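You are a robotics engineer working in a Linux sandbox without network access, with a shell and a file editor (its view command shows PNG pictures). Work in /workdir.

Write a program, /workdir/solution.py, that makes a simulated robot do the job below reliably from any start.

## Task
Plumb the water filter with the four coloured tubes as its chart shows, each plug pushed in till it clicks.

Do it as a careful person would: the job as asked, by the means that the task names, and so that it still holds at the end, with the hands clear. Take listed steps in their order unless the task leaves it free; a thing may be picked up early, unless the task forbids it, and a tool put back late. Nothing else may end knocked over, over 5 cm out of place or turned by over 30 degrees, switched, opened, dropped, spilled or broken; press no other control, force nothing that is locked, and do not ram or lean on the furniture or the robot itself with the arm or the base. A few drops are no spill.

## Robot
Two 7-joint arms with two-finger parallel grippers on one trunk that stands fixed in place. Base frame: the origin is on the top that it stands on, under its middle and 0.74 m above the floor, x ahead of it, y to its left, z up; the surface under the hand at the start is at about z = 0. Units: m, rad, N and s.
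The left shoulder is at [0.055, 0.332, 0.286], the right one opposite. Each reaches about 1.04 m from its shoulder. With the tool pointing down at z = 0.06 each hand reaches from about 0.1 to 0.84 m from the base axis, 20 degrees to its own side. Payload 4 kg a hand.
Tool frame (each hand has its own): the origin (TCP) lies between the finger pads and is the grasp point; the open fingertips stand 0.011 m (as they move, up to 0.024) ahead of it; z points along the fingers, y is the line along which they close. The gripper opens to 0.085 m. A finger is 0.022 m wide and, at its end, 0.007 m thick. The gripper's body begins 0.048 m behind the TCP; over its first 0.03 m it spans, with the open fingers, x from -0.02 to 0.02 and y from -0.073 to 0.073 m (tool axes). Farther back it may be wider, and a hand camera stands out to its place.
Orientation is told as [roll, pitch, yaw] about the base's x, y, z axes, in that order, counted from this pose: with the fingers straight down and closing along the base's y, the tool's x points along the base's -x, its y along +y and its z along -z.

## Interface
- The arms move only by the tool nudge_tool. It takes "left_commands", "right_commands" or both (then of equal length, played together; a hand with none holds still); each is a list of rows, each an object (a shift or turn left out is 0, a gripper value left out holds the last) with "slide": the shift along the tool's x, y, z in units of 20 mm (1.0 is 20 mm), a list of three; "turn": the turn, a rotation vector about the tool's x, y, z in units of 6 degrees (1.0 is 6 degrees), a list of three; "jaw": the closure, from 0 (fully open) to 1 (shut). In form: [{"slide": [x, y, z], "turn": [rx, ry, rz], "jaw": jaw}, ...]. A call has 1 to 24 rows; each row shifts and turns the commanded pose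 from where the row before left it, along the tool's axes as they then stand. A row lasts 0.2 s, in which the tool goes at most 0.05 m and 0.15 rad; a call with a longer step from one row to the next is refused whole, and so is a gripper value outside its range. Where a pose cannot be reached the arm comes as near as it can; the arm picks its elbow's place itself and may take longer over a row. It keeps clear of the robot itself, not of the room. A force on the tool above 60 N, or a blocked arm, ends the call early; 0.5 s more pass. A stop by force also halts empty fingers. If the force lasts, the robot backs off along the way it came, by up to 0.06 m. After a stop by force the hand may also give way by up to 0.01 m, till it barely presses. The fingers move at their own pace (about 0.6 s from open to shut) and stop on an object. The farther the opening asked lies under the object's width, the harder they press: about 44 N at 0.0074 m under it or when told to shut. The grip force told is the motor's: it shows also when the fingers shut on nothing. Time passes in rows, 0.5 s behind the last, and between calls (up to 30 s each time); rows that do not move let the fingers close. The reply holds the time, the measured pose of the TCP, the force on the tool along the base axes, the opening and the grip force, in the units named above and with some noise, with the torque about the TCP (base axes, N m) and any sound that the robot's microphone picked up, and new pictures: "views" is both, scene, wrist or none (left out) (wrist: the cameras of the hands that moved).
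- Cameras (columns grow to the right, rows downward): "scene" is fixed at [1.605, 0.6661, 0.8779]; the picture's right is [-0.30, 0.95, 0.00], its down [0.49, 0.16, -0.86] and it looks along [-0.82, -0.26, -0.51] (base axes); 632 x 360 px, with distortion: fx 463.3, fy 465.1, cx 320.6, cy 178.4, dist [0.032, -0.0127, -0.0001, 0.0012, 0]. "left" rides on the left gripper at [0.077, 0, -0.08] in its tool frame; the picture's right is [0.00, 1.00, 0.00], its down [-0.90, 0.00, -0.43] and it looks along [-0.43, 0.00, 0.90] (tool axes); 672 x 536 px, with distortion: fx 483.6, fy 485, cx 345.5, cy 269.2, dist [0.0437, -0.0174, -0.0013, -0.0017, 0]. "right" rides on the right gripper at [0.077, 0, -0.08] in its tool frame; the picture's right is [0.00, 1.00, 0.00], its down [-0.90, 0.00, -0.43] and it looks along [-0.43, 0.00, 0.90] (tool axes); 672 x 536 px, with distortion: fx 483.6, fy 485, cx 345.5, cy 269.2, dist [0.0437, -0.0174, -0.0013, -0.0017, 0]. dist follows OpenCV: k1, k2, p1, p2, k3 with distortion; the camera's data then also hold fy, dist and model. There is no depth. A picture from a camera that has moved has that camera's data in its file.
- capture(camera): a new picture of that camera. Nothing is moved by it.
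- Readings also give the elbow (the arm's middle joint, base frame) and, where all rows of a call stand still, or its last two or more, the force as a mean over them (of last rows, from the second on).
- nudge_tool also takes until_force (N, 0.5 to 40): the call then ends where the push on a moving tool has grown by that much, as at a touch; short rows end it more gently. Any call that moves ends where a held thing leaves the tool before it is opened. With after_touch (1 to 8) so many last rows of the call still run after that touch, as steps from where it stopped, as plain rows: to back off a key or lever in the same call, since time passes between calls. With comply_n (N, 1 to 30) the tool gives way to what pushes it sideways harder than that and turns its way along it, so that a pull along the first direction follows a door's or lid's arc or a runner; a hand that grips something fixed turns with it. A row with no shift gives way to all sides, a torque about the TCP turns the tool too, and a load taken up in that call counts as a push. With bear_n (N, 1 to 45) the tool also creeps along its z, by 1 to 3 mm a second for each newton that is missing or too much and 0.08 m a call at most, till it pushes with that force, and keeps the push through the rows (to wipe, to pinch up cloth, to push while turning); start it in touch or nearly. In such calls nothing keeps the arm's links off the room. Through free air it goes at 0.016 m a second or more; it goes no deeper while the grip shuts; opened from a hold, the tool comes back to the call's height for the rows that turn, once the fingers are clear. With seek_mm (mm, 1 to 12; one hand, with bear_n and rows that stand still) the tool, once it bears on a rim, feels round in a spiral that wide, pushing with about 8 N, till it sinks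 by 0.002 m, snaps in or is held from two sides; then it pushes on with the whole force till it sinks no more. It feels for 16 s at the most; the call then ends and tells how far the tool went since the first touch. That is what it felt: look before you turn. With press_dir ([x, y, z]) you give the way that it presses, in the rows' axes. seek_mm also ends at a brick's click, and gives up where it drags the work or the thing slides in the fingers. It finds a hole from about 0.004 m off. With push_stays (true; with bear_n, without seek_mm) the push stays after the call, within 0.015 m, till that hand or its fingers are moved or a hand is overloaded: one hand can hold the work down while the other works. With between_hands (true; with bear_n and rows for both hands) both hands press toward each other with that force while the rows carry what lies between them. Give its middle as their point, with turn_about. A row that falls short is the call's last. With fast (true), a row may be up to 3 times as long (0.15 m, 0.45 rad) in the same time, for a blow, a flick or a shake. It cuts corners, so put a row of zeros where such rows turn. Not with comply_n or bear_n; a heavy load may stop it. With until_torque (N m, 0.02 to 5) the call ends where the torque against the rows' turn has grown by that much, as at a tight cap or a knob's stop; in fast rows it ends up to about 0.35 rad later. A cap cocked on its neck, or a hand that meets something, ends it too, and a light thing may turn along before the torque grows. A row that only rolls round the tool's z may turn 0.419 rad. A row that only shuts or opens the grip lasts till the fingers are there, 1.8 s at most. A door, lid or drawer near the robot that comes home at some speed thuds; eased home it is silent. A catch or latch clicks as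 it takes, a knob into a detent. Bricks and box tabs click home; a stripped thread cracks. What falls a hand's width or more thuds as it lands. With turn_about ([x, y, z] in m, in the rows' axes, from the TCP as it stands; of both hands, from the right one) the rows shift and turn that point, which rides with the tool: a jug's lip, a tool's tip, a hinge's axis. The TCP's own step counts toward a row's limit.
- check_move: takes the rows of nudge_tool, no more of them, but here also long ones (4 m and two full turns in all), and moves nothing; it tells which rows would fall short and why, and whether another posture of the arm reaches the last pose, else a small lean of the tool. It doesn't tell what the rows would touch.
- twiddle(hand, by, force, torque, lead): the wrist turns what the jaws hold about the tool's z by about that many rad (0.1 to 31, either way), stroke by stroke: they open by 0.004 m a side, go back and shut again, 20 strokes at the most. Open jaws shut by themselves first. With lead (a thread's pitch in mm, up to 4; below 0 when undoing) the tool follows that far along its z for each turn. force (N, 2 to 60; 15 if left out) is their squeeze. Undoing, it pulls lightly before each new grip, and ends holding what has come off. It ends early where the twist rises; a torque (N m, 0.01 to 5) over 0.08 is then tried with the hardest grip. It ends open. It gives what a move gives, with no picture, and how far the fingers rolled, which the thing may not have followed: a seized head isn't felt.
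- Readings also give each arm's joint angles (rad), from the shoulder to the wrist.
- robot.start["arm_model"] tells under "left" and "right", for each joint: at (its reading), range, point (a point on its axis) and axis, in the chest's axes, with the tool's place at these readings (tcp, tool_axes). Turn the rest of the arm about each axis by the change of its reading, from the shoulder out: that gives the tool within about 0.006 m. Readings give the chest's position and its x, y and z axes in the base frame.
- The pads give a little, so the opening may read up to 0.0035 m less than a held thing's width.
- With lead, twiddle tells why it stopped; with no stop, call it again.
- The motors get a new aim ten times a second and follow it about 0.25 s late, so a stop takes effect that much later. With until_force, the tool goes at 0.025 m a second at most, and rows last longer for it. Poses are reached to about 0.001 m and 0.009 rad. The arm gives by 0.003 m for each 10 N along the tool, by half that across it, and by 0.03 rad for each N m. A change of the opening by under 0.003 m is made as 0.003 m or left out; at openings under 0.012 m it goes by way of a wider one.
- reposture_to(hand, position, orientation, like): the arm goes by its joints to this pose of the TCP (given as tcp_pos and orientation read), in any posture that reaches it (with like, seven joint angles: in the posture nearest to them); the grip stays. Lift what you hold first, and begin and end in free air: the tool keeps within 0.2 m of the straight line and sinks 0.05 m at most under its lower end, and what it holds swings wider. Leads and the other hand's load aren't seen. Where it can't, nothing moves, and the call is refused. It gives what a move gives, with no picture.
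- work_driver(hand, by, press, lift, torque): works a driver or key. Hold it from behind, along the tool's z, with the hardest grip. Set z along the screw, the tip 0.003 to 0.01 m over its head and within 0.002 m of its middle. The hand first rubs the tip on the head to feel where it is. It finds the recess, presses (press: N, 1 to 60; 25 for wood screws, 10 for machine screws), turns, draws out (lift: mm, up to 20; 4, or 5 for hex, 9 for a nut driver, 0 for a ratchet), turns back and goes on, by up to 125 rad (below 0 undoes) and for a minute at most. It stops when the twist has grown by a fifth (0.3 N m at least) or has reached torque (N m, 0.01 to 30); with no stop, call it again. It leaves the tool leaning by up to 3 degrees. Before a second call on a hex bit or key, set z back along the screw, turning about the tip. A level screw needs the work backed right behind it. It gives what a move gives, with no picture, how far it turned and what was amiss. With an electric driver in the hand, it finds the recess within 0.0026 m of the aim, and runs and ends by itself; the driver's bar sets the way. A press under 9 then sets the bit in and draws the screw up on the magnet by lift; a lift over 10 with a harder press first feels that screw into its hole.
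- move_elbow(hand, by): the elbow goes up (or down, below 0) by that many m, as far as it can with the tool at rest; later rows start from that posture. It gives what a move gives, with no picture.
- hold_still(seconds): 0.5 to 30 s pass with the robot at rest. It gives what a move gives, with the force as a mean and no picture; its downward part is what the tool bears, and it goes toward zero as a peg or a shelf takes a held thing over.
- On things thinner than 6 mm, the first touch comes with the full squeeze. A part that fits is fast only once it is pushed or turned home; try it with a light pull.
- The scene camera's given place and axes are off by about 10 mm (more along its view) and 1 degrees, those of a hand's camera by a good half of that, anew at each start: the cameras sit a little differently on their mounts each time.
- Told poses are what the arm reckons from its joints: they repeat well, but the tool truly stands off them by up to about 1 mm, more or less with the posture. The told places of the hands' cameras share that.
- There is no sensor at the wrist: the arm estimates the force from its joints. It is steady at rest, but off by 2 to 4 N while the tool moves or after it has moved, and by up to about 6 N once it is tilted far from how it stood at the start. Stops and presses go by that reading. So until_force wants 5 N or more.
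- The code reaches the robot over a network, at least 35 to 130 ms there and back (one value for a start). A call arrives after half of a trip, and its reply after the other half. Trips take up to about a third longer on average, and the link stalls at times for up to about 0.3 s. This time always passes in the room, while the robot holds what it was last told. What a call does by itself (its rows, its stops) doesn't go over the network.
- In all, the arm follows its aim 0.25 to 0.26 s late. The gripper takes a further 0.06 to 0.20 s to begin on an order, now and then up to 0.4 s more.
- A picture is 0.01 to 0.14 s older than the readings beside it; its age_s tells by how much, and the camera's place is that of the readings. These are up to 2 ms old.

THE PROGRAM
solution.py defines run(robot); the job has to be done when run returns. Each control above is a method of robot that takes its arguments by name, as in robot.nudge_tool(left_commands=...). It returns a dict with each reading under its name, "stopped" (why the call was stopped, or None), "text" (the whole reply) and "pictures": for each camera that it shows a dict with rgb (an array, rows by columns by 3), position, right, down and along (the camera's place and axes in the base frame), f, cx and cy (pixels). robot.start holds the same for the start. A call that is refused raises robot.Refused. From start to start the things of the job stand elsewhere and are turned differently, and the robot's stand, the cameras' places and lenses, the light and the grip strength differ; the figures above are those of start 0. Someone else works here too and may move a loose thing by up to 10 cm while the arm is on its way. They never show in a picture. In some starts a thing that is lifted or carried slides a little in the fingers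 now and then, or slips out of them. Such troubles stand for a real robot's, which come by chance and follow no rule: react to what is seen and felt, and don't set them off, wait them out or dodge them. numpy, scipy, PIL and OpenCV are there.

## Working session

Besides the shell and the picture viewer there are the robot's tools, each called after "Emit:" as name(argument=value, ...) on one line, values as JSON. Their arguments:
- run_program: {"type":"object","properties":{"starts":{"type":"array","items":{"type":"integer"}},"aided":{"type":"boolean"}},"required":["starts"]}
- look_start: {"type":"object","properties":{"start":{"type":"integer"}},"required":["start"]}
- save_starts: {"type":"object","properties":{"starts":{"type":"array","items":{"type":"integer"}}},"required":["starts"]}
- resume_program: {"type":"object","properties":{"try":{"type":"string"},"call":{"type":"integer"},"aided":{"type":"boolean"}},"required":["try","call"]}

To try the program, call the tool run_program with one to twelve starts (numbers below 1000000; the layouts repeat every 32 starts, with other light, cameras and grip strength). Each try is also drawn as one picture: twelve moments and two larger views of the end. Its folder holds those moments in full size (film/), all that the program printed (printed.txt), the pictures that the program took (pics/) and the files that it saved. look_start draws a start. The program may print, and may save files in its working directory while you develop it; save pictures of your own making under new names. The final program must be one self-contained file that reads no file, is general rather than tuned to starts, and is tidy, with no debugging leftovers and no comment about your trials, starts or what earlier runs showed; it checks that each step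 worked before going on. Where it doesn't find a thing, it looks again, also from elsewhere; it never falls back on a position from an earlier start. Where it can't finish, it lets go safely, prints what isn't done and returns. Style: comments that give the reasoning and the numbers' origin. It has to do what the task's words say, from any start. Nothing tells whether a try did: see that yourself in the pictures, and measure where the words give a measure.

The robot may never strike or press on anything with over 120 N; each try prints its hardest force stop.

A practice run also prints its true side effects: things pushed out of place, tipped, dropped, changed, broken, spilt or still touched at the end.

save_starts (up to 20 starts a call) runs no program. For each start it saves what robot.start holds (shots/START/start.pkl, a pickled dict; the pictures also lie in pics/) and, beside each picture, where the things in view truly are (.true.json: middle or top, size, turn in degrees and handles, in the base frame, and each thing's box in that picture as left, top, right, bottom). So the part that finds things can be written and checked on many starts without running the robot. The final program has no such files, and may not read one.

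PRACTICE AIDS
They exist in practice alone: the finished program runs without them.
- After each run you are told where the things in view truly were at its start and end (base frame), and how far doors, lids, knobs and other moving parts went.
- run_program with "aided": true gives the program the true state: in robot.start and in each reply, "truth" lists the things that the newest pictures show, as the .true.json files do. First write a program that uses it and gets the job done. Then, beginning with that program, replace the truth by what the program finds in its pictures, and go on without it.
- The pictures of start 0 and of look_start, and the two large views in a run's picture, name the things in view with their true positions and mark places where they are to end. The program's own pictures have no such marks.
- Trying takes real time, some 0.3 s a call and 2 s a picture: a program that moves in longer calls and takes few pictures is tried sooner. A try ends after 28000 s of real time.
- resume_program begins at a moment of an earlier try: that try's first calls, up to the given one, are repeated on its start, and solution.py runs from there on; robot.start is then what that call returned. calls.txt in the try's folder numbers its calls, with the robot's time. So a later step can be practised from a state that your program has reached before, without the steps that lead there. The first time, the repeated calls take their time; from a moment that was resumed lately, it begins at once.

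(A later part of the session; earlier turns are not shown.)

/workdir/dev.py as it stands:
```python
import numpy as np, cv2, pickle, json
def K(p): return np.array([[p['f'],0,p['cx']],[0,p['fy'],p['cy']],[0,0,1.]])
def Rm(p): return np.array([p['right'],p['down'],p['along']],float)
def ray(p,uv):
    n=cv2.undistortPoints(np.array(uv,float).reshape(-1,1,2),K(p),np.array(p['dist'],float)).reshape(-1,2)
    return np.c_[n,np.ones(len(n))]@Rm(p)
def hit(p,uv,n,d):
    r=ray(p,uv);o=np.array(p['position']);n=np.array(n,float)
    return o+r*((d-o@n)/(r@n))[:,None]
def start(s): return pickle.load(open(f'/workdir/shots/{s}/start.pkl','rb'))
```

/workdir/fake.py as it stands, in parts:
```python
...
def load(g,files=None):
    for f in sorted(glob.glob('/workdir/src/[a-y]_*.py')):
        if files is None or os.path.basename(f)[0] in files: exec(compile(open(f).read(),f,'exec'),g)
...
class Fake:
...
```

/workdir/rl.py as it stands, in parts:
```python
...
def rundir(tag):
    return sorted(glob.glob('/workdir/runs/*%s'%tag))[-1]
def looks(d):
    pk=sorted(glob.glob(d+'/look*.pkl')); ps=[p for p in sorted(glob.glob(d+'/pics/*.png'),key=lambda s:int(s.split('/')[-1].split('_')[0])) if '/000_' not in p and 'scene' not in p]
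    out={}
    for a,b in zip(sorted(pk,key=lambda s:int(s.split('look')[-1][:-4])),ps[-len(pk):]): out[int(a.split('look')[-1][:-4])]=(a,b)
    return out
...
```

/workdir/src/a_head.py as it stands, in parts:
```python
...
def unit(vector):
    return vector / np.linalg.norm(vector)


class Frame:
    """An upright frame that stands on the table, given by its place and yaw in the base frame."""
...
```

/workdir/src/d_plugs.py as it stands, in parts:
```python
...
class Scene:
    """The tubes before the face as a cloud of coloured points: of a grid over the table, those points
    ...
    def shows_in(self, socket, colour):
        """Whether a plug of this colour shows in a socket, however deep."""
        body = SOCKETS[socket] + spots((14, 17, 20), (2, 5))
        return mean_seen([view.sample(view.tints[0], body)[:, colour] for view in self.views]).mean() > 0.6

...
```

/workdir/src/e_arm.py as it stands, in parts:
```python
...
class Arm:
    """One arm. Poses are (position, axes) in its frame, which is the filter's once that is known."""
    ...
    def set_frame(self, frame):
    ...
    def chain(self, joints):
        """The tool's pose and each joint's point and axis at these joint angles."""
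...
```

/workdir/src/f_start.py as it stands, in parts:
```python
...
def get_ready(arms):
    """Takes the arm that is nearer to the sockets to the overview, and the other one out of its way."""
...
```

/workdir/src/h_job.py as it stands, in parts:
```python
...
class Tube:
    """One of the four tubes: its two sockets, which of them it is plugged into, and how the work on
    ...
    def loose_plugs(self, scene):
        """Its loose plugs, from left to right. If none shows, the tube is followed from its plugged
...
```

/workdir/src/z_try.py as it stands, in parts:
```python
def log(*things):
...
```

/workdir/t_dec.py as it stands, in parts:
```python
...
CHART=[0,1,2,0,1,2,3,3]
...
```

View /workdir/runs/022_start87/film.png

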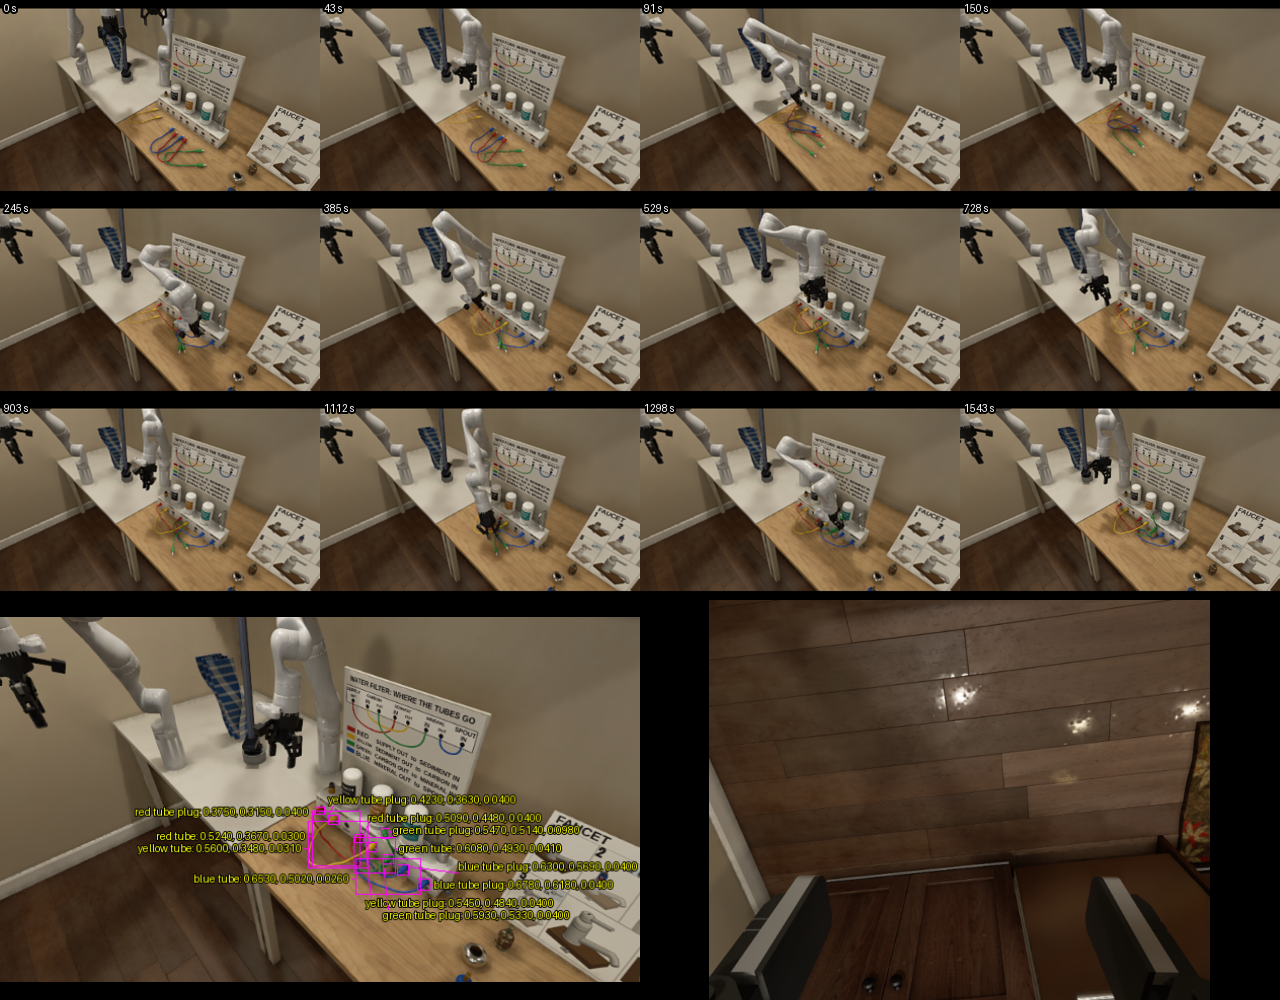

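```bash
cd /workdir && cat rounds.py; cat t_dec.py; cat fake.py; grep -h -B3 'blocked' runs/022_start87/log.txt | grep '^   \.' | cut -c1-260; grep -l blocked runs/02[012]*/log.txt
```

```text
# python rounds.py tag t1 t2 ... : cloud and photos of the rounds that begin at these times
from t_scene import *
def rounds(d):
    out=[]; ls=[]
    for l in open(d+'/log.txt'):
        if 'LOOK' in l:
            ls.append(int(l.split()[1]))
            if out: out[-1][2].append(ls[-1])
        if l.startswith('==='):
            if out: del out[-1][2][-len(SURVEY):]
            out.append((float(l.split()[2]),ls[-len(SURVEY):],[]))
    return out
def photo(v,h,flip=True):
    im=(255*(v.rgb/255.)**0.8).astype(np.uint8)[::-1,::-1]
    return cv2.resize(im,(h*672//536,h),interpolation=cv2.INTER_AREA)
if __name__=='__main__':
    d=rundir(sys.argv[1]); R=rounds(d); rows=[]
    for t in sys.argv[2:]:
        _,ns,after=min(R,key=lambda r:abs(r[0]-float(t))); vs=[getview(d,n) for n in ns]
        sc=Scene(vs); pl=[p for c in range(4) for p in sc.loose_plugs(c)]
        im=show(sc,pl,[sc.trace(p) for p in pl if p.match>0.8],1250)[:370,110:930]
        ps=[photo(vs[2],370)]+[photo(getview(d,n),370) for n in after[:1]]; ps+=[ps[0]*0]*(2-len(ps))
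        rows.append(np.hstack([im]+ps)); print(t,ns,after,len(sc.points))
    Image.fromarray(np.vstack(rows)).save('v/a.png')
# offline decisions on a saved round
from rounds import *
import fake
exec(open('src/z_try.py').read().split('def spy')[0].replace('''    with open("log.txt", "a") as f:\n        f.write(''','    print(('). replace(' + "\\n")','))'),fake.__dict__)
def setup(tag,t):
    d=rundir(tag); _,ns,after=min(rounds(d),key=lambda r:abs(r[0]-float(t))); vs=[getview(d,n) for n in ns]
    r=Fake(int(tag.split('start')[-1])%32); r.st['text']=''; r.st['stopped']=None; r.frame=vs[0].frame
    arm=get_ready(r,r.frame); arm.doubt=0
    return d,arm,Scene(vs),[getview(d,n) for n in after]
CHART=[0,1,2,0,1,2,3,3]
if __name__=='__main__':
  for t in sys.argv[2:]:
    d,arm,sc,after=setup(sys.argv[1],t); t0=time.time()
    tube,plug,socket=next_step(arm,sc,[Tube(c,CHART) for c in range(4)]); print('==>',t,P(plug),socket,'%.1f s'%(time.time()-t0))
    if after: sc.add(after[0])
    g,gap=best_grip(arm,sc,plug_grips(plug)); print('P1',g and (g.lean,g.sink),gap)
    if gap<0:
        g,gap=best_grip(arm,sc,handles(arm,sc,plug)); print('P2',P(g.thing),g.size,g.lean,g.sink,gap); free_place(arm,sc,plug,g,tube.rest(sc),0.03); print('%.1f s'%(time.time()-t0))
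# kinematic stand-in for the robot, for testing the motion planning offline
import sys,time,os,pickle,glob
import numpy as np
def load(g,files=None):
    for f in sorted(glob.glob('/workdir/src/[a-y]_*.py')):
        if files is None or os.path.basename(f)[0] in files: exec(compile(open(f).read(),f,'exec'),g)
load(globals())
from dev import start
np.set_printoptions(precision=3,suppress=True,linewidth=200)
LOC={**pickle.load(open('/workdir/loc0.pkl','rb')),**pickle.load(open('/workdir/loc1.pkl','rb'))}
def frame_for(n):
    f=np.mean([v[:2] for k,v in LOC.items() if k%32==n%32],0)
    return Frame(*f,np.radians(-45 if f[1]>0 else -135))
class Fake:
    class Refused(Exception): pass
    def __init__(s,n):
        s.start=start(n); s.st=dict(s.start); s.frame=frame_for(n)
        s.k={d:Arm(s,d) for d in('left','right')}; s.f={d:Arm(s,d) for d in('left','right')}
        for a in s.f.values(): a.set_frame(s.frame)
        s.q={d:s.k[d].joints for d in s.k}; s.aim={d:s.k[d].pose for d in s.k}; s.log=[]; s.calls=0; s.reposts=0
    def reply(s):
        s.st=dict(s.st); s.calls+=1
        for d in s.k:
            p,A=s.k[d].chain(s.q[d])[0]
            s.st[d+'_tcp_pos']=list(p); s.st[d+'_orientation']=list(Rotation.from_matrix(A@TOOL_DOWN).as_euler('xyz')); s.st[d+'_joint angles']=list(s.q[d])
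        return s.st
    def nudge_tool(s,left_commands=None,right_commands=None,**k):
        d='left' if left_commands else 'right'
        for r in left_commands or right_commands:
            p,A=s.aim[d]; s.aim[d]=(p+A@np.array(r.get('slide',[0,0,0]))*0.02,A@turn(np.array(r.get('turn',[0,0,0]))*np.radians(6)))
            s.q[d]=np.clip(s.k[d].solve(s.q[d],s.aim[d],4)[0],*s.k[d].limits.T); s.log.append(s.f[d].room(s.q[d]))
        return s.reply()
    def reposture_to(s,hand,position,orientation,like):
        s.aim[hand]=(np.array(position),Rotation.from_euler('xyz',orientation).as_matrix()@TOOL_DOWN); s.reposts+=1
        q=s.k[hand].solve(np.array(like),s.aim[hand],5)[0]
        for t in np.linspace(s.q[hand],q,5): s.log.append(s.f[hand].room(t))
        s.q[hand]=q; return s.reply()
   . 394 t598 repost p [164.1, 74.1, 90.3] off [1.0, -0.3, -0.1] [-0.0, -0.1, -0.1] F [-1.4, -0.4, -1.5] w 0.0244 q [0.23, 0.79, 0.3, 1.6, 0.4, 0.42, 2.8] room 0.031 
   . 395 t600 rows2 p [173.9, 84.2, 92.9] off [0.4, -1.7, 0.8] [1.3, -1.0, -0.4] F [0.2, 0.4, 0.0] w 0.0244 q [0.2, 0.88, 0.29, 1.31, 0.2, 0.77, 3.03] room -0.000 STOP stopped in row 2 (left hand): the arm was blocked (upper arm on something outside); the comm
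   . 396 t601 rows1 p [173.8, 84.2, 92.7] off [-0.1, 0.0, -0.2] [0.0, 0.0, 0.0] F [0.3, 0.5, 0.4] w 0.0853 q [0.2, 0.88, 0.29, 1.32, 0.2, 0.77, 3.03] room -0.000 
   . 397 t603 rows21 p [181.4, 80.5, 108.2] off [6.4, -19.5, -111.8] [10.0, 51.3, -117.4] F [-0.4, 0.8, -0.3] w 0.0853 q [0.18, 0.87, 0.27, 1.27, 0.18, 0.84, 2.86] room 0.022 STOP stopped in row 4 (left hand): the arm was blocked (upper arm on something outsid
   . 539 t806 repost p [177.7, 72.3, 94.6] off [11.9, 12.1, 3.1] [-8.0, 7.4, 1.7] F [-0.4, -1.5, -0.7] w 0.0244 q [0.15, 0.88, 0.17, 1.3, 0.32, 0.83, 2.94] room 0.014 
   . 540 t807 rows1 p [177.7, 72.5, 94.7] off [0.4, -0.4, 2.6] [-0.0, -0.1, 0.1] F [-0.3, -1.6, -0.7] w 0.0244 q [0.15, 0.88, 0.17, 1.3, 0.32, 0.83, 2.94] room 0.014 
   . 541 t808 rows14until_force p [180.9, 72.7, 96.0] off [11.3, -24.5, 64.4] [0.4, -0.1, -0.3] F [0.4, -1.1, -1.1] w 0.0244 q [0.15, 0.87, 0.16, 1.29, 0.33, 0.83, 2.93] room 0.014 STOP stopped in row 3 (left hand): the arm was blocked (upper arm on something 
   . 542 t810 rows1 p [180.5, 72.5, 94.6] off [-0.4, -0.1, -1.4] [0.2, -0.0, -0.3] F [-0.6, -0.8, -0.2] w 0.0848 q [0.15, 0.87, 0.16, 1.3, 0.34, 0.82, 2.93] room 0.014 
   . 543 t811 repost p [181.5, 72.8, 96.4] off [0.6, 0.1, 0.4] [0.1, -0.1, -0.1] F [-0.3, -1.0, -1.9] w 0.0848 q [0.19, 0.88, 0.23, 1.29, 0.26, 0.82, 2.98] room 0.012 
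   . 544 t813 rows21 p [190.0, 68.8, 114.0] off [15.0, -31.2, -106.0] [7.6, 46.7, -110.9] F [-0.4, -1.3, 1.0] w 0.0848 q [0.18, 0.87, 0.26, 1.21, 0.12, 0.92, 2.76] room 0.022 STOP stopped in row 5 (left hand): the arm was blocked (upper arm on something outsid
   . 553 t826 rows1 p [145.1, -239.3, 239.8] off [0.1, 0.6, -0.1] [-0.2, 0.0, -0.1] F [0.1, -0.2, -0.3] w 0.0244 q [0.72, 0.22, 0.6, 1.9, -0.32, 0.92, 0.82] room 0.066 
   . 554 t831 rows21 p [174.7, 69.6, 92.3] off [-1.3, -0.4, 0.3] [-0.1, 0.3, 0.7] F [-0.5, -1.3, -0.1] w 0.0244 q [0.15, 0.86, 0.15, 1.35, 0.36, 0.78, 2.89] room 0.013 STOP stopped in row 21 (left hand): the arm was blocked (upper arm on something outside); th
   . 638 t951 rows1 p [119.9, -209.4, 249.8] off [-0.0, 0.4, -0.1] [0.2, 0.4, 0.1] F [-0.3, -0.7, -0.1] w 0.0244 q [1.04, 0.3, 1.18, 1.9, -0.51, 1.04, 1.12] room 0.080 
   . 639 t953 repost p [119.8, -210.0, 249.9] off [-0.2, -0.1, 0.0] [-0.1, 0.0, 0.1] F [-0.8, -0.6, 0.1] w 0.0244 q [0.86, 0.23, 0.9, 1.9, -0.4, 0.99, 1.0] room 0.071 
   . 640 t954 repost p [119.7, -209.9, 249.5] off [-0.3, -0.1, -0.4] [0.1, 0.0, 0.1] F [0.5, -1.3, 0.3] w 0.0244 q [0.7, 0.2, 0.69, 1.9, -0.33, 0.96, 0.93] room 0.060 
   . 641 t959 rows21 p [173.4, 65.5, 91.8] off [-0.1, -2.0, 0.2] [-0.2, 0.3, -0.1] F [-0.8, -1.5, -0.4] w 0.0244 q [0.08, 0.77, 0.11, 1.57, 0.38, 0.47, 2.83] room -0.000 STOP stopped in row 21 (left hand): the arm was blocked (upper arm on something outside); 
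   . 686 t1026 repost p [175.2, 59.6, 91.1] off [0.2, -0.0, -0.2] [-0.0, -0.0, 0.1] F [-1.5, -0.8, 0.0] w 0.0244 q [0.16, 0.76, 0.2, 1.61, 0.32, 0.42, 2.81] room 0.016 
   . 687 t1028 rows3 p [190.9, 66.3, 100.6] off [-4.8, -2.4, 8.4] [2.7, -6.1, -0.5] F [0.3, -0.8, -0.2] w 0.0244 q [0.18, 0.84, 0.2, 1.36, 0.27, 0.74, 2.9] room 0.019 STOP stopped in row 3 (left hand): the arm was blocked (upper arm on something outside); the 
   . 704 t1053 repost p [173.0, 59.5, 91.5] off [0.3, -0.4, 0.5] [0.2, -0.1, 0.1] F [-1.4, -0.7, 2.0] w 0.0244 q [0.12, 0.75, 0.16, 1.63, 0.38, 0.39, 2.8] room 0.010 
   . 705 t1054 rows3 p [190.7, 65.6, 97.3] off [-3.2, -1.7, 5.2] [1.8, -4.4, -0.9] F [-0.1, -1.1, -0.2] w 0.0244 q [0.14, 0.84, 0.13, 1.35, 0.36, 0.76, 2.84] room 0.012 STOP stopped in row 3 (left hand): the arm was blocked; the commanded pose is now the measu
   . 747 t1114 repost p [172.3, 63.9, 91.5] off [-0.4, -0.3, -0.1] [0.1, -0.1, 0.1] F [-0.4, -1.3, 0.6] w 0.0237 q [0.18, 0.77, 0.25, 1.59, 0.29, 0.43, 2.78] room 0.021 
   . 748 t1115 rows3 p [191.9, 73.0, 92.0] off [-0.1, -0.3, -0.1] [0.0, -0.2, 0.0] F [-0.2, -0.4, -0.5] w 0.0237 q [0.16, 0.92, 0.16, 1.2, 0.31, 0.92, 2.84] room 0.019 
   . 749 t1117 rows14until_force p [196.1, 78.8, 74.3] off [14.0, -18.0, 42.7] [0.3, -0.3, -0.8] F [-0.8, -1.4, 1.1] w 0.0237 q [0.16, 0.96, 0.16, 1.19, 0.32, 0.89, 2.84] room 0.017 STOP stopped in row 8 (left hand): the arm was blocked (upper arm on something
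   . 768 t1146 repost p [175.7, 70.1, 92.1] off [-0.0, 0.2, -0.1] [-0.1, 0.0, 0.0] F [-0.2, -0.2, -0.9] w 0.0244 q [0.16, 0.8, 0.24, 1.48, 0.18, 0.56, 2.92] room 0.016 
   . 769 t1147 rows2 p [191.4, 72.4, 92.5] off [-0.0, -0.3, 0.4] [-0.0, -0.2, -0.0] F [-0.7, 0.3, 0.6] w 0.0244 q [0.2, 0.92, 0.23, 1.22, 0.26, 0.9, 2.88] room 0.026 
   . 770 t1151 rows14until_force p [193.8, 88.4, 50.0] off [12.0, -8.2, 18.3] [0.7, -0.5, -1.0] F [0.5, -1.2, 0.7] w 0.0244 q [0.19, 1.0, 0.25, 1.21, 0.24, 0.81, 2.89] room 0.023 STOP stopped in row 13 (left hand): the arm was blocked (upper arm on something o
runs/022_start87/log.txt
```

```bash
cd /workdir && cat t_scene.py | head -60; cat > t_blk.py <<'E'
from fake import *
import re,ast
def rundir(tag): return sorted(glob.glob('/workdir/runs/*'+tag))[-1]
def rows(d):
    for l in open(d+'/log.txt'):
        m=re.match(r'   \. (\d+) t(\d+) (\S*) p (\[.*?\]) off (\[.*?\]) (\[.*?\]) F (\[.*?\]) w (\S+) q (\[.*?\]) room (\S+)(.*)',l)
        if m: yield int(m[1]),m[3],np.array(eval(m[4])),np.array(eval(m[5])),np.array(eval(m[6])),np.array(eval(m[9])),float(m[10]),m[11]
def arm_for(d):
    n=int(d.split('start')[-1]); r=Fake(n%32)
    fr=Frame(*pickle.load(open(sorted(glob.glob(d+'/look*.pkl'))[-1],'rb'))[1])
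    a=Arm(r,'left' if fr.numbers[1]>0 else 'right'); a.set_frame(fr); return a
def edge(a,q):
    (p,A),pts,ax=a.chain(q); sh,el,wr=pts[[1,3,5]]
    u=unit(el-sh); lat=ax[3]; nrm=np.cross(u,lat)
    E=np.array([(x,-0.22,z) for x in(-0.105,-0.088) for z in np.arange(0.2,0.5051,0.005)]+[(x,y,0.505) for x in(-0.105,-0.088) for y in np.arange(-0.22,0.22,0.005)])
    L=(E-el)@np.c_[u,lat,nrm]; dist=np.linalg.norm(np.c_[np.maximum(L[:,0],0),L[:,1:]],axis=1); i=dist.argmin()
    return dist[i],L[i],E[i]
if __name__=='__main__':
  d=rundir('022_start87'); a=arm_for(d); print(a.frame.numbers,a.joint_points[1])
  for n,what,p,off,ang,q,room,rest in rows(d):
    di,L,E=edge(a,q)
    if di<0.093 or 'blocked' in rest: print(n,what,'%.3f'%di,L,E,'off %.1f'%np.linalg.norm(off),'BLOCK'*('blocked' in rest),np.linalg.norm(a.chain(q)[0][0]*1000-p).round(0))
E
python t_blk.py
```

```text
from rl import *
def show(scene,plugs=(),paths=(),k=2200):
    im=np.full((int(.34*k),int(.78*k),3),225,np.uint8)
    px=lambda p:np.stack([(p[...,1]+.40)*k,p[...,0]*k],-1).astype(np.int32)
    o=np.argsort(scene.points[:,2]); q=px(scene.points[o]); base=np.array([(255,0,0),(230,200,0),(0,170,0),(40,80,255)])[scene.colours[o]]
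    c=(base*(1-scene.points[o,2:]*9)).astype(np.uint8)
    for dx in range(4):
        for dy in range(4): im[np.clip(q[:,1]+dx-2,0,im.shape[0]-1),np.clip(q[:,0]+dy-2,0,im.shape[1]-1)]=c
    for p in plugs:
        cv2.polylines(im,[px(p.at(np.array([(-12,8,0),(12,8,0),(29,0,0),(12,-8,0),(-12,-8,0)])/1000))],True,(255,0,255),1)
        cv2.putText(im,'%.2f z%d'%(p.match,1000*p.middle[2]),tuple(px(p.middle)+(22,0)),0,.5,(0,0,0),1)
    for path in paths:
        for h in path: cv2.circle(im,tuple(px(h.middle)),1,(255,255,255),-1)
    return im
if __name__=='__main__':
    d=rundir(sys.argv[1]); ims=[]
    for a in sys.argv[2:]:
        t=time.time(); sc=Scene([getview(d,int(n)) for n in a.split(',')]); t1=time.time()
        pl=[p for c in range(4) for p in sc.loose_plugs(c)]; t2=time.time()
        print(a,len(sc.points),[sc.colour_in(s) for s in range(8)],'%.1f %.1f'%(t1-t,t2-t1)); ims.append(show(sc,pl,[sc.trace(p) for p in pl],1200))
    ims+=[ims[0]*0]*(len(ims)%2)
    Image.fromarray(np.vstack([np.hstack(ims[i:i+2]) for i in range(0,len(ims),2)])).save('v/a.png')
[0.521 0.473 5.498] [-0.225 -0.421  0.286]
139 rows17 0.088 [-0.178  0.053 -0.07 ] [-0.088 -0.22   0.365] off 0.4  2.0
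148 rows14until_force 0.085 [-0.175  0.045 -0.073] [-0.088 -0.22   0.37 ] off 0.7  2.0
149 rows4until_force 0.085 [-0.177  0.046 -0.072] [-0.088 -0.22   0.365] off 0.8  5.0
151 rows2until_force 0.085 [-0.178  0.044 -0.073] [-0.088 -0.22   0.36 ] off 0.5  4.0
152 rows7until_force 0.088 [-0.178  0.046 -0.074] [-0.088 -0.22   0.365] off 5.7  4.0
153 rows1 0.088 [-0.178  0.046 -0.074] [-0.088 -0.22   0.365] off 4.1  4.0
154 rows2 0.088 [-0.178  0.044 -0.076] [-0.088 -0.22   0.365] off 4.0  3.0
155 rows2 0.088 [-0.178  0.044 -0.076] [-0.088 -0.22   0.365] off 7.1  2.0
156 rows2 0.088 [-0.176  0.046 -0.075] [-0.088 -0.22   0.37 ] off 10.8  4.0
157 rows2 0.088 [-0.176  0.047 -0.074] [-0.088 -0.22   0.37 ] off 14.7  5.0
158 rows2 0.090 [-0.177  0.046 -0.077] [-0.088 -0.22   0.37 ] off 18.4  5.0
159 rows1 0.090 [-0.177  0.048 -0.076] [-0.088 -0.22   0.37 ] off 19.2  2.0
160 rows2 0.090 [-0.179  0.047 -0.077] [-0.088 -0.22   0.365] off 17.6  2.0
161 rows4 0.090 [-0.179  0.048 -0.076] [-0.088 -0.22   0.365] off 0.2  3.0
162 rows1 0.090 [-0.179  0.048 -0.076] [-0.088 -0.22   0.365] off 1.4  4.0
163 rows3 0.092 [-0.178  0.042 -0.082] [-0.088 -0.22   0.37 ] off 1.0  4.0
164 rows1 0.092 [-0.178  0.042 -0.082] [-0.088 -0.22   0.37 ] off 0.9  5.0
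312 rows7 0.084 [-0.183  0.016 -0.083] [-0.088 -0.22   0.34 ] off 0.7  2.0
317 rows6until_force 0.082 [-0.184  0.019 -0.08 ] [-0.088 -0.22   0.335] off 0.3  3.0
318 rows10until_force 0.085 [-0.186  0.027 -0.08 ] [-0.088 -0.22   0.325] off 0.5  3.0
319 rows1 0.085 [-0.186  0.026 -0.081] [-0.088 -0.22   0.325] off 0.5  5.0
320 repost 0.086 [-0.189  0.017 -0.085] [-0.088 -0.22   0.315] off 0.4  3.0
321 rows4 0.068 [-0.179  0.016 -0.066] [-0.088 -0.22   0.335] off 0.5  2.0
322 rows1 0.068 [-0.179  0.016 -0.066] [-0.088 -0.22   0.335] off 0.8  2.0
323 repost 0.070 [-0.181  0.01  -0.069] [-0.088 -0.22   0.33 ] off 1.0  3.0
361 rows23 0.067 [-0.098  0.059 -0.032] [-0.088 -0.22   0.505] off 0.2  2.0
363 rows1 0.067 [-0.098  0.059 -0.032] [-0.088 -0.22   0.505] off 0.5  2.0
364 repost 0.086 [-0.116  0.084 -0.021] [-0.088 -0.22   0.485] off 9.3  3.0
366 repost 0.093 [-0.154  0.073 -0.057] [-0.088 -0.22   0.425] off 9.6  2.0
367 repost 0.086 [-0.151  0.06  -0.061] [-0.088 -0.22   0.425] off 9.7  5.0
368 rows1 0.086 [-0.151  0.06  -0.061] [-0.088 -0.22   0.425] off 0.4  5.0
372 rows14until_force 0.090 [-0.171  0.058 -0.069] [-0.088 -0.22   0.385] off 0.8  4.0
373 rows1 0.090 [-0.171  0.058 -0.069] [-0.088 -0.22   0.385] off 0.8  4.0
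374 rows1until_force 0.093 [-0.174  0.057 -0.073] [-0.088 -0.22   0.38 ] off 0.8  5.0
395 rows2 0.091 [-0.124  0.088 -0.024] [-0.088 -0.22   0.475] off 1.9 BLOCK 5.0
396 rows1 0.091 [-0.124  0.088 -0.024] [-0.088 -0.22   0.475] off 0.2  2.0
397 rows21 0.086 [-0.12   0.084 -0.022] [-0.088 -0.22   0.48 ] off 113.7 BLOCK 4.0
416 rows5until_force 0.093 [-0.192  0.007 -0.092] [-0.088 -0.22   0.305] off 0.6  2.0
417 rows1until_force 0.088 [-0.191  0.007 -0.088] [-0.088 -0.22   0.305] off 0.5  3.0
418 rows1 0.088 [-0.191  0.007 -0.088] [-0.088 -0.22   0.305] off 0.4  4.0
419 rows5 0.088 [-0.189  0.001 -0.088] [-0.088 -0.22   0.32 ] off 0.9  3.0
420 rows1 0.088 [-0.189  0.001 -0.088] [-0.088 -0.22   0.32 ] off 0.8  3.0
453 rows13until_force 0.084 [-0.128  0.077 -0.033] [-0.088 -0.22   0.465] off 0.5  2.0
454 rows1 0.084 [-0.128  0.077 -0.033] [-0.088 -0.22   0.465] off 2.9  3.0
455 rows1 0.084 [-0.128  0.077 -0.033] [-0.088 -0.22   0.465] off 1.2  3.0
503 rows12 0.091 [-0.104  0.054 -0.073] [-0.088 -0.22   0.505] off 0.7  3.0
525 rows12 0.091 [-0.104  0.053 -0.073] [-0.088 -0.22   0.505] off 0.8  7.0
539 repost 0.080 [-0.121  0.078 -0.015] [-0.088 -0.22   0.475] off 17.3  5.0
540 rows1 0.080 [-0.121  0.078 -0.015] [-0.088 -0.22   0.475] off 2.7  5.0
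541 rows14until_force 0.080 [-0.118  0.078 -0.014] [-0.088 -0.22   0.48 ] off 69.8 BLOCK 5.0
542 rows1 0.080 [-0.118  0.078 -0.014] [-0.088 -0.22   0.48 ] off 1.5  4.0
543 repost 0.089 [-0.124  0.087 -0.019] [-0.088 -0.22   0.475] off 0.7  3.0
544 rows21 0.086 [-0.12   0.084 -0.021] [-0.088 -0.22   0.48 ] off 111.5 BLOCK 4.0
554 rows21 0.080 [-0.114  0.079 -0.012] [-0.088 -0.22   0.485] off 1.4 BLOCK 4.0
555 rows1 0.080 [-0.114  0.079 -0.012] [-0.088 -0.22   0.485] off 0.6  3.0
570 rows17 0.090 [-0.171  0.053 -0.073] [-0.088 -0.22   0.385] off 1.6  4.0
572 rows1 0.090 [-0.171  0.053 -0.073] [-0.088 -0.22   0.385] off 0.2  1.0
594 rows5 0.087 [-0.185  0.034 -0.081] [-0.088 -0.22   0.34 ] off 0.5  5.0
595 rows1 0.087 [-0.185  0.034 -0.081] [-0.088 -0.22   0.34 ] off 0.6  5.0
619 rows14until_force 0.091 [-0.169  0.064 -0.064] [-0.088 -0.22   0.39 ] off 0.5  5.0
620 rows1 0.091 [-0.169  0.064 -0.064] [-0.088 -0.22   0.39 ] off 0.5  5.0
621 rows1until_force 0.091 [-0.169  0.064 -0.064] [-0.088 -0.22   0.39 ] off 0.4  4.0
641 rows21 0.066 [-0.098  0.061 -0.025] [-0.088 -0.22   0.505] off 2.0 BLOCK 3.0
642 rows1 0.066 [-0.098  0.061 -0.025] [-0.088 -0.22   0.505] off 0.1  5.0
643 repost 0.076 [-0.1    0.07  -0.029] [-0.088 -0.22   0.505] off 0.3  2.0
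644 rows20 0.084 [-0.102  0.044 -0.071] [-0.088 -0.22   0.505] off 0.6  2.0
655 rows13 0.088 [-0.169  0.07  -0.054] [-0.088 -0.22   0.39 ] off 1.3  3.0
657 rows1 0.088 [-0.169  0.07  -0.054] [-0.088 -0.22   0.39 ] off 0.6  3.0
658 rows14until_force 0.088 [-0.176  0.069 -0.055] [-0.088 -0.22   0.37 ] off 0.5  3.0
659 rows1 0.088 [-0.176  0.069 -0.055] [-0.088 -0.22   0.37 ] off 0.6  3.0
660 rows1until_force 0.088 [-0.176  0.069 -0.055] [-0.088 -0.22   0.37 ] off 0.6  3.0
668 rows5 0.080 [-0.183  0.022 -0.077] [-0.088 -0.22   0.335] off 0.6  3.0
669 rows1 0.080 [-0.183  0.022 -0.077] [-0.088 -0.22   0.335] off 0.6  3.0
684 rows21 0.079 [-0.101  0.073 -0.031] [-0.088 -0.22   0.505] off 0.7  2.0
686 repost 0.083 [-0.102  0.077 -0.032] [-0.088 -0.22   0.505] off 0.3  5.0
687 rows3 0.086 [-0.113  0.085 -0.018] [-0.088 -0.22   0.49 ] off 10.0 BLOCK 3.0
688 rows1 0.086 [-0.113  0.085 -0.018] [-0.088 -0.22   0.49 ] off 0.3  3.0
689 repost 0.089 [-0.114  0.087 -0.019] [-0.088 -0.22   0.49 ] off 0.3  2.0
690 rows20 0.088 [-0.103  0.049 -0.072] [-0.088 -0.22   0.505] off 0.5  3.0
702 rows21 0.076 [-0.1    0.068 -0.033] [-0.088 -0.22   0.505] off 0.8  2.0
704 repost 0.076 [-0.1    0.068 -0.033] [-0.088 -0.22   0.505] off 0.7  1.0
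705 rows3 0.077 [-0.107  0.077 -0.01 ] [-0.088 -0.22   0.495] off 6.3 BLOCK 5.0
706 rows1 0.077 [-0.11   0.077 -0.01 ] [-0.088 -0.22   0.49 ] off 2.3  5.0
727 rows7until_force 0.092 [-0.183  0.044 -0.081] [-0.088 -0.22   0.355] off 0.7  1.0
730 rows4 0.090 [-0.177  0.04  -0.08 ] [-0.088 -0.22   0.37 ] off 1.3  5.0
731 rows1 0.090 [-0.177  0.04  -0.08 ] [-0.088 -0.22   0.37 ] off 1.0  3.0
745 rows20 0.085 [-0.103  0.079 -0.031] [-0.088 -0.22   0.505] off 0.6  2.0
747 repost 0.087 [-0.103  0.081 -0.032] [-0.088 -0.22   0.505] off 0.5  6.0
748 rows3 0.082 [-0.131  0.081 -0.014] [-0.088 -0.22   0.46 ] off 0.3  0.0
749 rows14until_force 0.082 [-0.139  0.081 -0.015] [-0.088 -0.22   0.445] off 48.4 BLOCK 3.0
750 rows1 0.082 [-0.139  0.081 -0.015] [-0.088 -0.22   0.445] off 0.6  4.0
751 rows3 0.087 [-0.126  0.086 -0.011] [-0.088 -0.22   0.47 ] off 1.5  2.0
752 rows1 0.087 [-0.126  0.086 -0.011] [-0.088 -0.22   0.47 ] off 1.8  2.0
754 rows20 0.092 [-0.104  0.054 -0.074] [-0.088 -0.22   0.505] off 0.6  7.0
766 rows20 0.073 [-0.099  0.07  -0.019] [-0.088 -0.22   0.505] off 0.5  4.0
768 repost 0.082 [-0.102  0.079 -0.023] [-0.088 -0.22   0.505] off 0.2  6.0
769 rows2 0.091 [-0.134  0.089 -0.02 ] [-0.088 -0.22   0.46 ] off 0.5  3.0
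770 rows14until_force 0.089 [-0.15   0.086 -0.023] [-0.088 -0.22   0.43 ] off 23.4 BLOCK 4.0
771 rows1 0.089 [-0.15   0.086 -0.023] [-0.088 -0.22   0.43 ] off 0.0  4.0
772 rows4 0.089 [-0.133  0.087 -0.016] [-0.088 -0.22   0.46 ] off 0.8  4.0
773 rows1 0.089 [-0.133  0.087 -0.016] [-0.088 -0.22   0.46 ] off 0.2  4.0
798 rows15 0.091 [-0.104  0.054 -0.072] [-0.088 -0.22   0.505] off 0.3  4.0
841 rows1 0.090 [-0.163  0.054 -0.072] [-0.088 -0.22   0.405] off 0.4  4.0
844 rows7until_force 0.090 [-0.163  0.054 -0.072] [-0.088 -0.22   0.405] off 0.7  2.0
845 repost 0.083 [-0.16   0.052 -0.065] [-0.088 -0.22   0.405] off 33.0  3.0
846 repost 0.088 [-0.168  0.046 -0.074] [-0.088 -0.22   0.39 ] off 33.3  2.0
847 repost 0.083 [-0.167  0.048 -0.068] [-0.088 -0.22   0.39 ] off 33.6  3.0
848 repost 0.086 [-0.168  0.052 -0.068] [-0.088 -0.22   0.39 ] off 33.4  3.0
849 repost 0.086 [-0.172  0.049 -0.07 ] [-0.088 -0.22   0.38 ] off 33.3  7.0
850 rows1until_force 0.088 [-0.172  0.051 -0.072] [-0.088 -0.22   0.38 ] off 0.4  3.0
851 rows4until_force 0.090 [-0.175  0.054 -0.072] [-0.088 -0.22   0.375] off 0.7  4.0
853 rows3until_force 0.086 [-0.17   0.052 -0.068] [-0.088 -0.22   0.385] off 0.6  4.0
854 rows6until_force 0.086 [-0.168  0.051 -0.069] [-0.088 -0.22   0.39 ] off 2.0  2.0
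855 rows1 0.086 [-0.168  0.051 -0.069] [-0.088 -0.22   0.39 ] off 3.9  2.0
856 rows2 0.086 [-0.166  0.053 -0.067] [-0.088 -0.22   0.395] off 6.4  3.0
857 rows2 0.086 [-0.166  0.053 -0.067] [-0.088 -0.22   0.395] off 10.0  2.0
858 rows2 0.086 [-0.166  0.051 -0.069] [-0.088 -0.22   0.395] off 13.9  2.0
859 rows2 0.086 [-0.166  0.051 -0.069] [-0.088 -0.22   0.395] off 17.6  4.0
860 rows1 0.086 [-0.166  0.053 -0.067] [-0.088 -0.22   0.395] off 14.0  1.0
861 rows3 0.086 [-0.166  0.051 -0.069] [-0.088 -0.22   0.395] off 0.3  3.0
862 rows1 0.086 [-0.166  0.052 -0.068] [-0.088 -0.22   0.395] off 0.4  3.0
877 rows12 0.090 [-0.165  0.049 -0.076] [-0.088 -0.22   0.4  ] off 0.7  3.0
879 rows1 0.092 [-0.166  0.05  -0.077] [-0.088 -0.22   0.4  ] off 1.0  3.0
880 rows10until_force 0.090 [-0.167  0.051 -0.074] [-0.088 -0.22   0.395] off 18.0  3.0
881 rows1 0.090 [-0.167  0.051 -0.074] [-0.088 -0.22   0.395] off 1.7  3.0
882 rows3 0.090 [-0.163  0.049 -0.075] [-0.088 -0.22   0.405] off 2.3  3.0
883 rows1 0.090 [-0.163  0.049 -0.075] [-0.088 -0.22   0.405] off 2.3  3.0
908 rows7 0.088 [-0.162  0.055 -0.069] [-0.088 -0.22   0.405] off 0.5  5.0
910 rows1 0.088 [-0.162  0.055 -0.069] [-0.088 -0.22   0.405] off 0.4  2.0
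911 rows7 0.092 [-0.105  0.057 -0.073] [-0.088 -0.22   0.505] off 0.5  5.0
```

```bash
cd /workdir && cat rl.py && python - <<'E'
import re
s=open('rounds.py').read()
s=s.replace("sc=Scene(vs); pl=[p for c in range(4) for p in sc.loose_plugs(c)]","sc=Scene(vs); pl=[p for t_ in tubes_for(sc) if not t_.done for p in t_.loose_plugs(sc)]")
s=s.replace("def photo(","""CHART=[0,1,2,0,1,2,3,3]
def tubes_for(sc):
    tubes=[Tube(c,CHART) for c in range(4)]
    for t in tubes: t.plugged=[s for s in t.sockets if sc.shows_in(s,t.colour)]
    return tubes
def photo(""")
open('rounds.py','w').write(s)
s=open('t_dec.py').read()
s=s.replace("arm=get_ready(r,r.frame); arm.doubt=0","arms=[Arm(r,x) for x in('left','right')]; [a.set_frame(r.frame) for a in arms]; arm=get_ready(arms); arm.doubt=0")
s=s.replace("[Tube(c,CHART) for c in range(4)]","tubes_for(sc)").replace("tube.rest(sc)","tube.rest")
open('t_dec.py','w').write(s)
E
python rounds.py 022_start87 48.9 104 150 205
```

```text
# loads the looks of a run
from fake import *
from PIL import Image
import re
def rundir(tag):
    return sorted(glob.glob('/workdir/runs/*%s'%tag))[-1]
def looks(d):
    pk=sorted(glob.glob(d+'/look*.pkl')); ps=[p for p in sorted(glob.glob(d+'/pics/*.png'),key=lambda s:int(s.split('/')[-1].split('_')[0])) if '/000_' not in p and 'scene' not in p]
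    out={}
    for a,b in zip(sorted(pk,key=lambda s:int(s.split('look')[-1][:-4])),ps[-len(pk):]): out[int(a.split('look')[-1][:-4])]=(a,b)
    return out
def getview(d,n):
    a,b=looks(d)[n]; p,fr,m,pose,w=pickle.load(open(a,'rb')); p['rgb']=np.array(Image.open(b).convert('RGB'))
    v=View(p,Frame(*fr),m); v.pose=pose; v.width=w; v.name=b; v.mount=m; v.frame=Frame(*fr); cover_fingers(v,pose,w); return v
def P(t): return "<%s %.1f %.1f %.1f yaw %.1f pitch %.1f m%.2f>" % (COLOURS[t.colour][0], *(1000 * t.middle), np.degrees(t.yaw), np.degrees(np.arcsin(t.axes[2, 0])), t.match)
def draw(v,plugs,centre=None,half=110,z=3,gamma=0.7):
    c=v.project(plugs[0].middle if centre is None else centre).round().astype(int)
    im=np.pad(v.rgb,((400,400),(400,400),(0,0)))[c[1]+400-half:c[1]+400+half,c[0]+400-half:c[0]+400+half]
    im=cv2.resize((255*(im/255.)**gamma).astype(np.uint8),None,fx=z,fy=z,interpolation=cv2.INTER_CUBIC)
    for pl,col in zip(plugs,[(255,0,255),(0,255,255),(255,255,255)]*9):
        for part in (BODY,COLLAR,(0.012,0.029,0.00315,0.00315)):
            ang=(np.arange(8)+.5)*np.pi/4 if part is BODY else np.arange(16)*np.pi/8
            for e,r in zip(part[:2],part[2:]):
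                q=(v.project(pl.at(np.c_[np.full(len(ang),e),r*np.cos(ang),r*np.sin(ang)]))-c+half+.5)*z
                cv2.polylines(im,[(q*16).astype(np.int32)],True,col,1,cv2.LINE_AA,4)
    return im
def sheet(d,ns,cols=4,scale=0.6,out='v/a.png'):
    from mont import mont
    L=looks(d); 
    from PIL import ImageDraw
    ims=[]
    for n in ns:
        im=Image.open(L[n][1]).convert('RGB'); im=im.resize((int(im.width*scale),int(im.height*scale)),Image.LANCZOS); ImageDraw.Draw(im).text((4,4),str(n),fill=(255,0,255),font_size=20); ims.append(im)
    w,h=ims[0].size; W=Image.new('RGB',(w*cols,h*((len(ims)+cols-1)//cols)))
    for i,im in enumerate(ims): W.paste(im,((i%cols)*w,(i//cols)*h))
    W.save(out)
if __name__=='__main__':
    d=rundir(sys.argv[1]); a,b=int(sys.argv[2]),int(sys.argv[3]); ns=[n for n in looks(d) if a<=n<=b]
    sheet(d,ns,int(sys.argv[4]) if len(sys.argv)>4 else 4,float(sys.argv[5]) if len(sys.argv)>5 else 0.55); print(d,ns)Traceback (most recent call last):
  File "/workdir/rounds.py", line 25, in <module>
    sc=Scene(vs); pl=[p for t_ in tubes_for(sc) if not t_.done for p in t_.loose_plugs(sc)]
                                                                        ~~~~~~~~~~~~~~^^^^
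  File "/workdir/src/h_job.py", line 85, in loose_plugs
    log("  loose", rough, plug)
    ^^^
NameError: name 'log' is not defined
```

```bash
cd /workdir && sed -i 's/^load(globals())$/load(globals())\ndef log(*a): pass/' fake.py && python rounds.py 022_start87 48.9 104 150 205
```

```text
48.9 [30, 32, 34, 36, 38] [41, 48] 31679
104 [63, 65, 67, 69, 71] [74, 81] 32623
150 [93, 95, 97, 99, 101] [104, 111] 33745
205 [127, 129, 131, 133, 135] [140, 150] 31887
```

View /workdir/v/a.png

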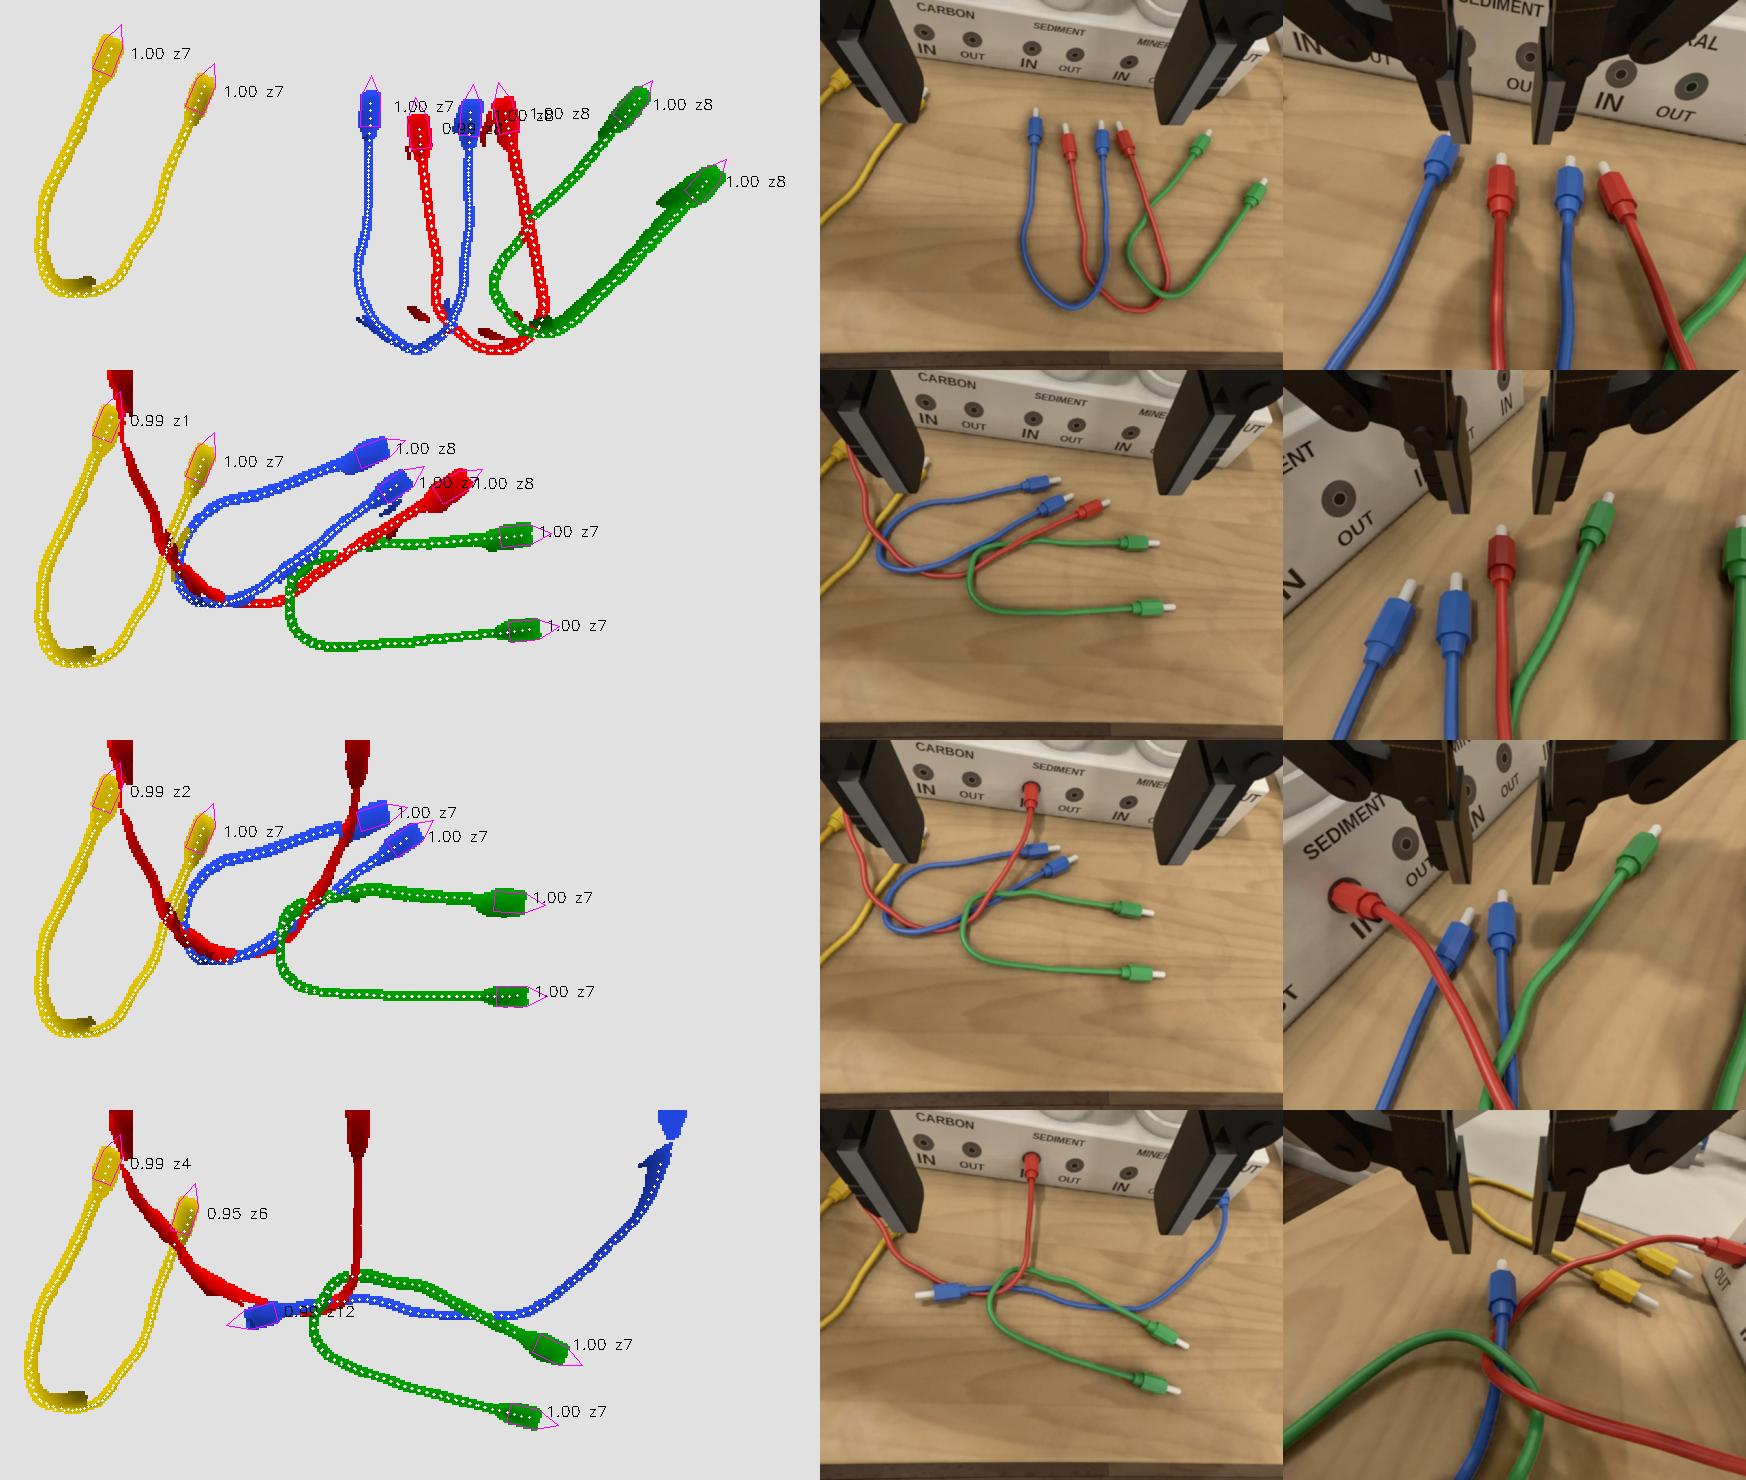

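```bash
cd /workdir && grep -m8 '  rank' runs/022_start87/log.txt; python rounds.py 022_start87 407 664 1240 1306; python - <<'E'
from fake import *
for n in (0,8):
    r=Fake(n); arms=[Arm(r,x) for x in('left','right')]; [a.set_frame(r.frame) for a in arms]; r.st['text']=''; r.st['stopped']=None; a=get_ready(arms); print(a.side,a.limits.T,a.wrist_middle,a.joint_points[1])
E
```

```text
  rank <r 106.9 23.8 8.6 yaw 7.3 pitch -0.8 m0.99> 0 now 0.00 later 5.00 gap 3.9
  rank <y 77.4 -151.7 7.5 yaw -22.4 pitch 0.4 m1.00> 4 now 0.00 later 5.50 gap 3.7
  rank <g 87.3 191.9 8.7 yaw -38.9 pitch -0.0 m1.00> 2 now 0.00 later 6.00 gap 3.7
  rank <b 96.6 64.7 8.3 yaw -3.7 pitch -3.1 m1.00> 7 now 0.00 later 4.84 gap -2.2
  rank <r 94.6 48.7 8.1 yaw -59.2 pitch -1.6 m1.00> 3 now 0.00 later 2.64 gap 3.6
  rank <y 77.6 -151.9 7.6 yaw -22.3 pitch 0.7 m1.00> 4 now 2.50 later 3.50 gap 1.3
  rank <g 129.9 95.4 7.1 yaw -95.1 pitch 1.7 m1.00> 2 now 0.00 later 4.00 gap 3.6
  rank <b 81.0 11.2 7.2 yaw -55.7 pitch -2.4 m1.00> 7 now 0.00 later 2.50 gap 0.0
407 [257, 259, 261, 263, 265] [268, 271] 39340
664 [436, 438, 440, 442, 444] [449] 39208
1240 [823, 825, 827, 829, 831] [840, 852] 44125
1306 [867, 869, 871, 873, 875] [878] 38556
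left [[-3.054 -2.199 -3.054  0.3   -3.054 -2.042 -3.054]
 [ 3.054  2.199  3.054  2.531  3.054  2.042  3.054]] 1.2527865222778574 [-0.222 -0.414  0.286]
right [[-3.054 -2.199 -3.054  0.3   -3.054 -2.042 -3.054]
 [ 3.054  2.199  3.054  2.531  3.054  2.042  3.054]] -1.3715137282928511 [ 0.216 -0.425  0.286]
```

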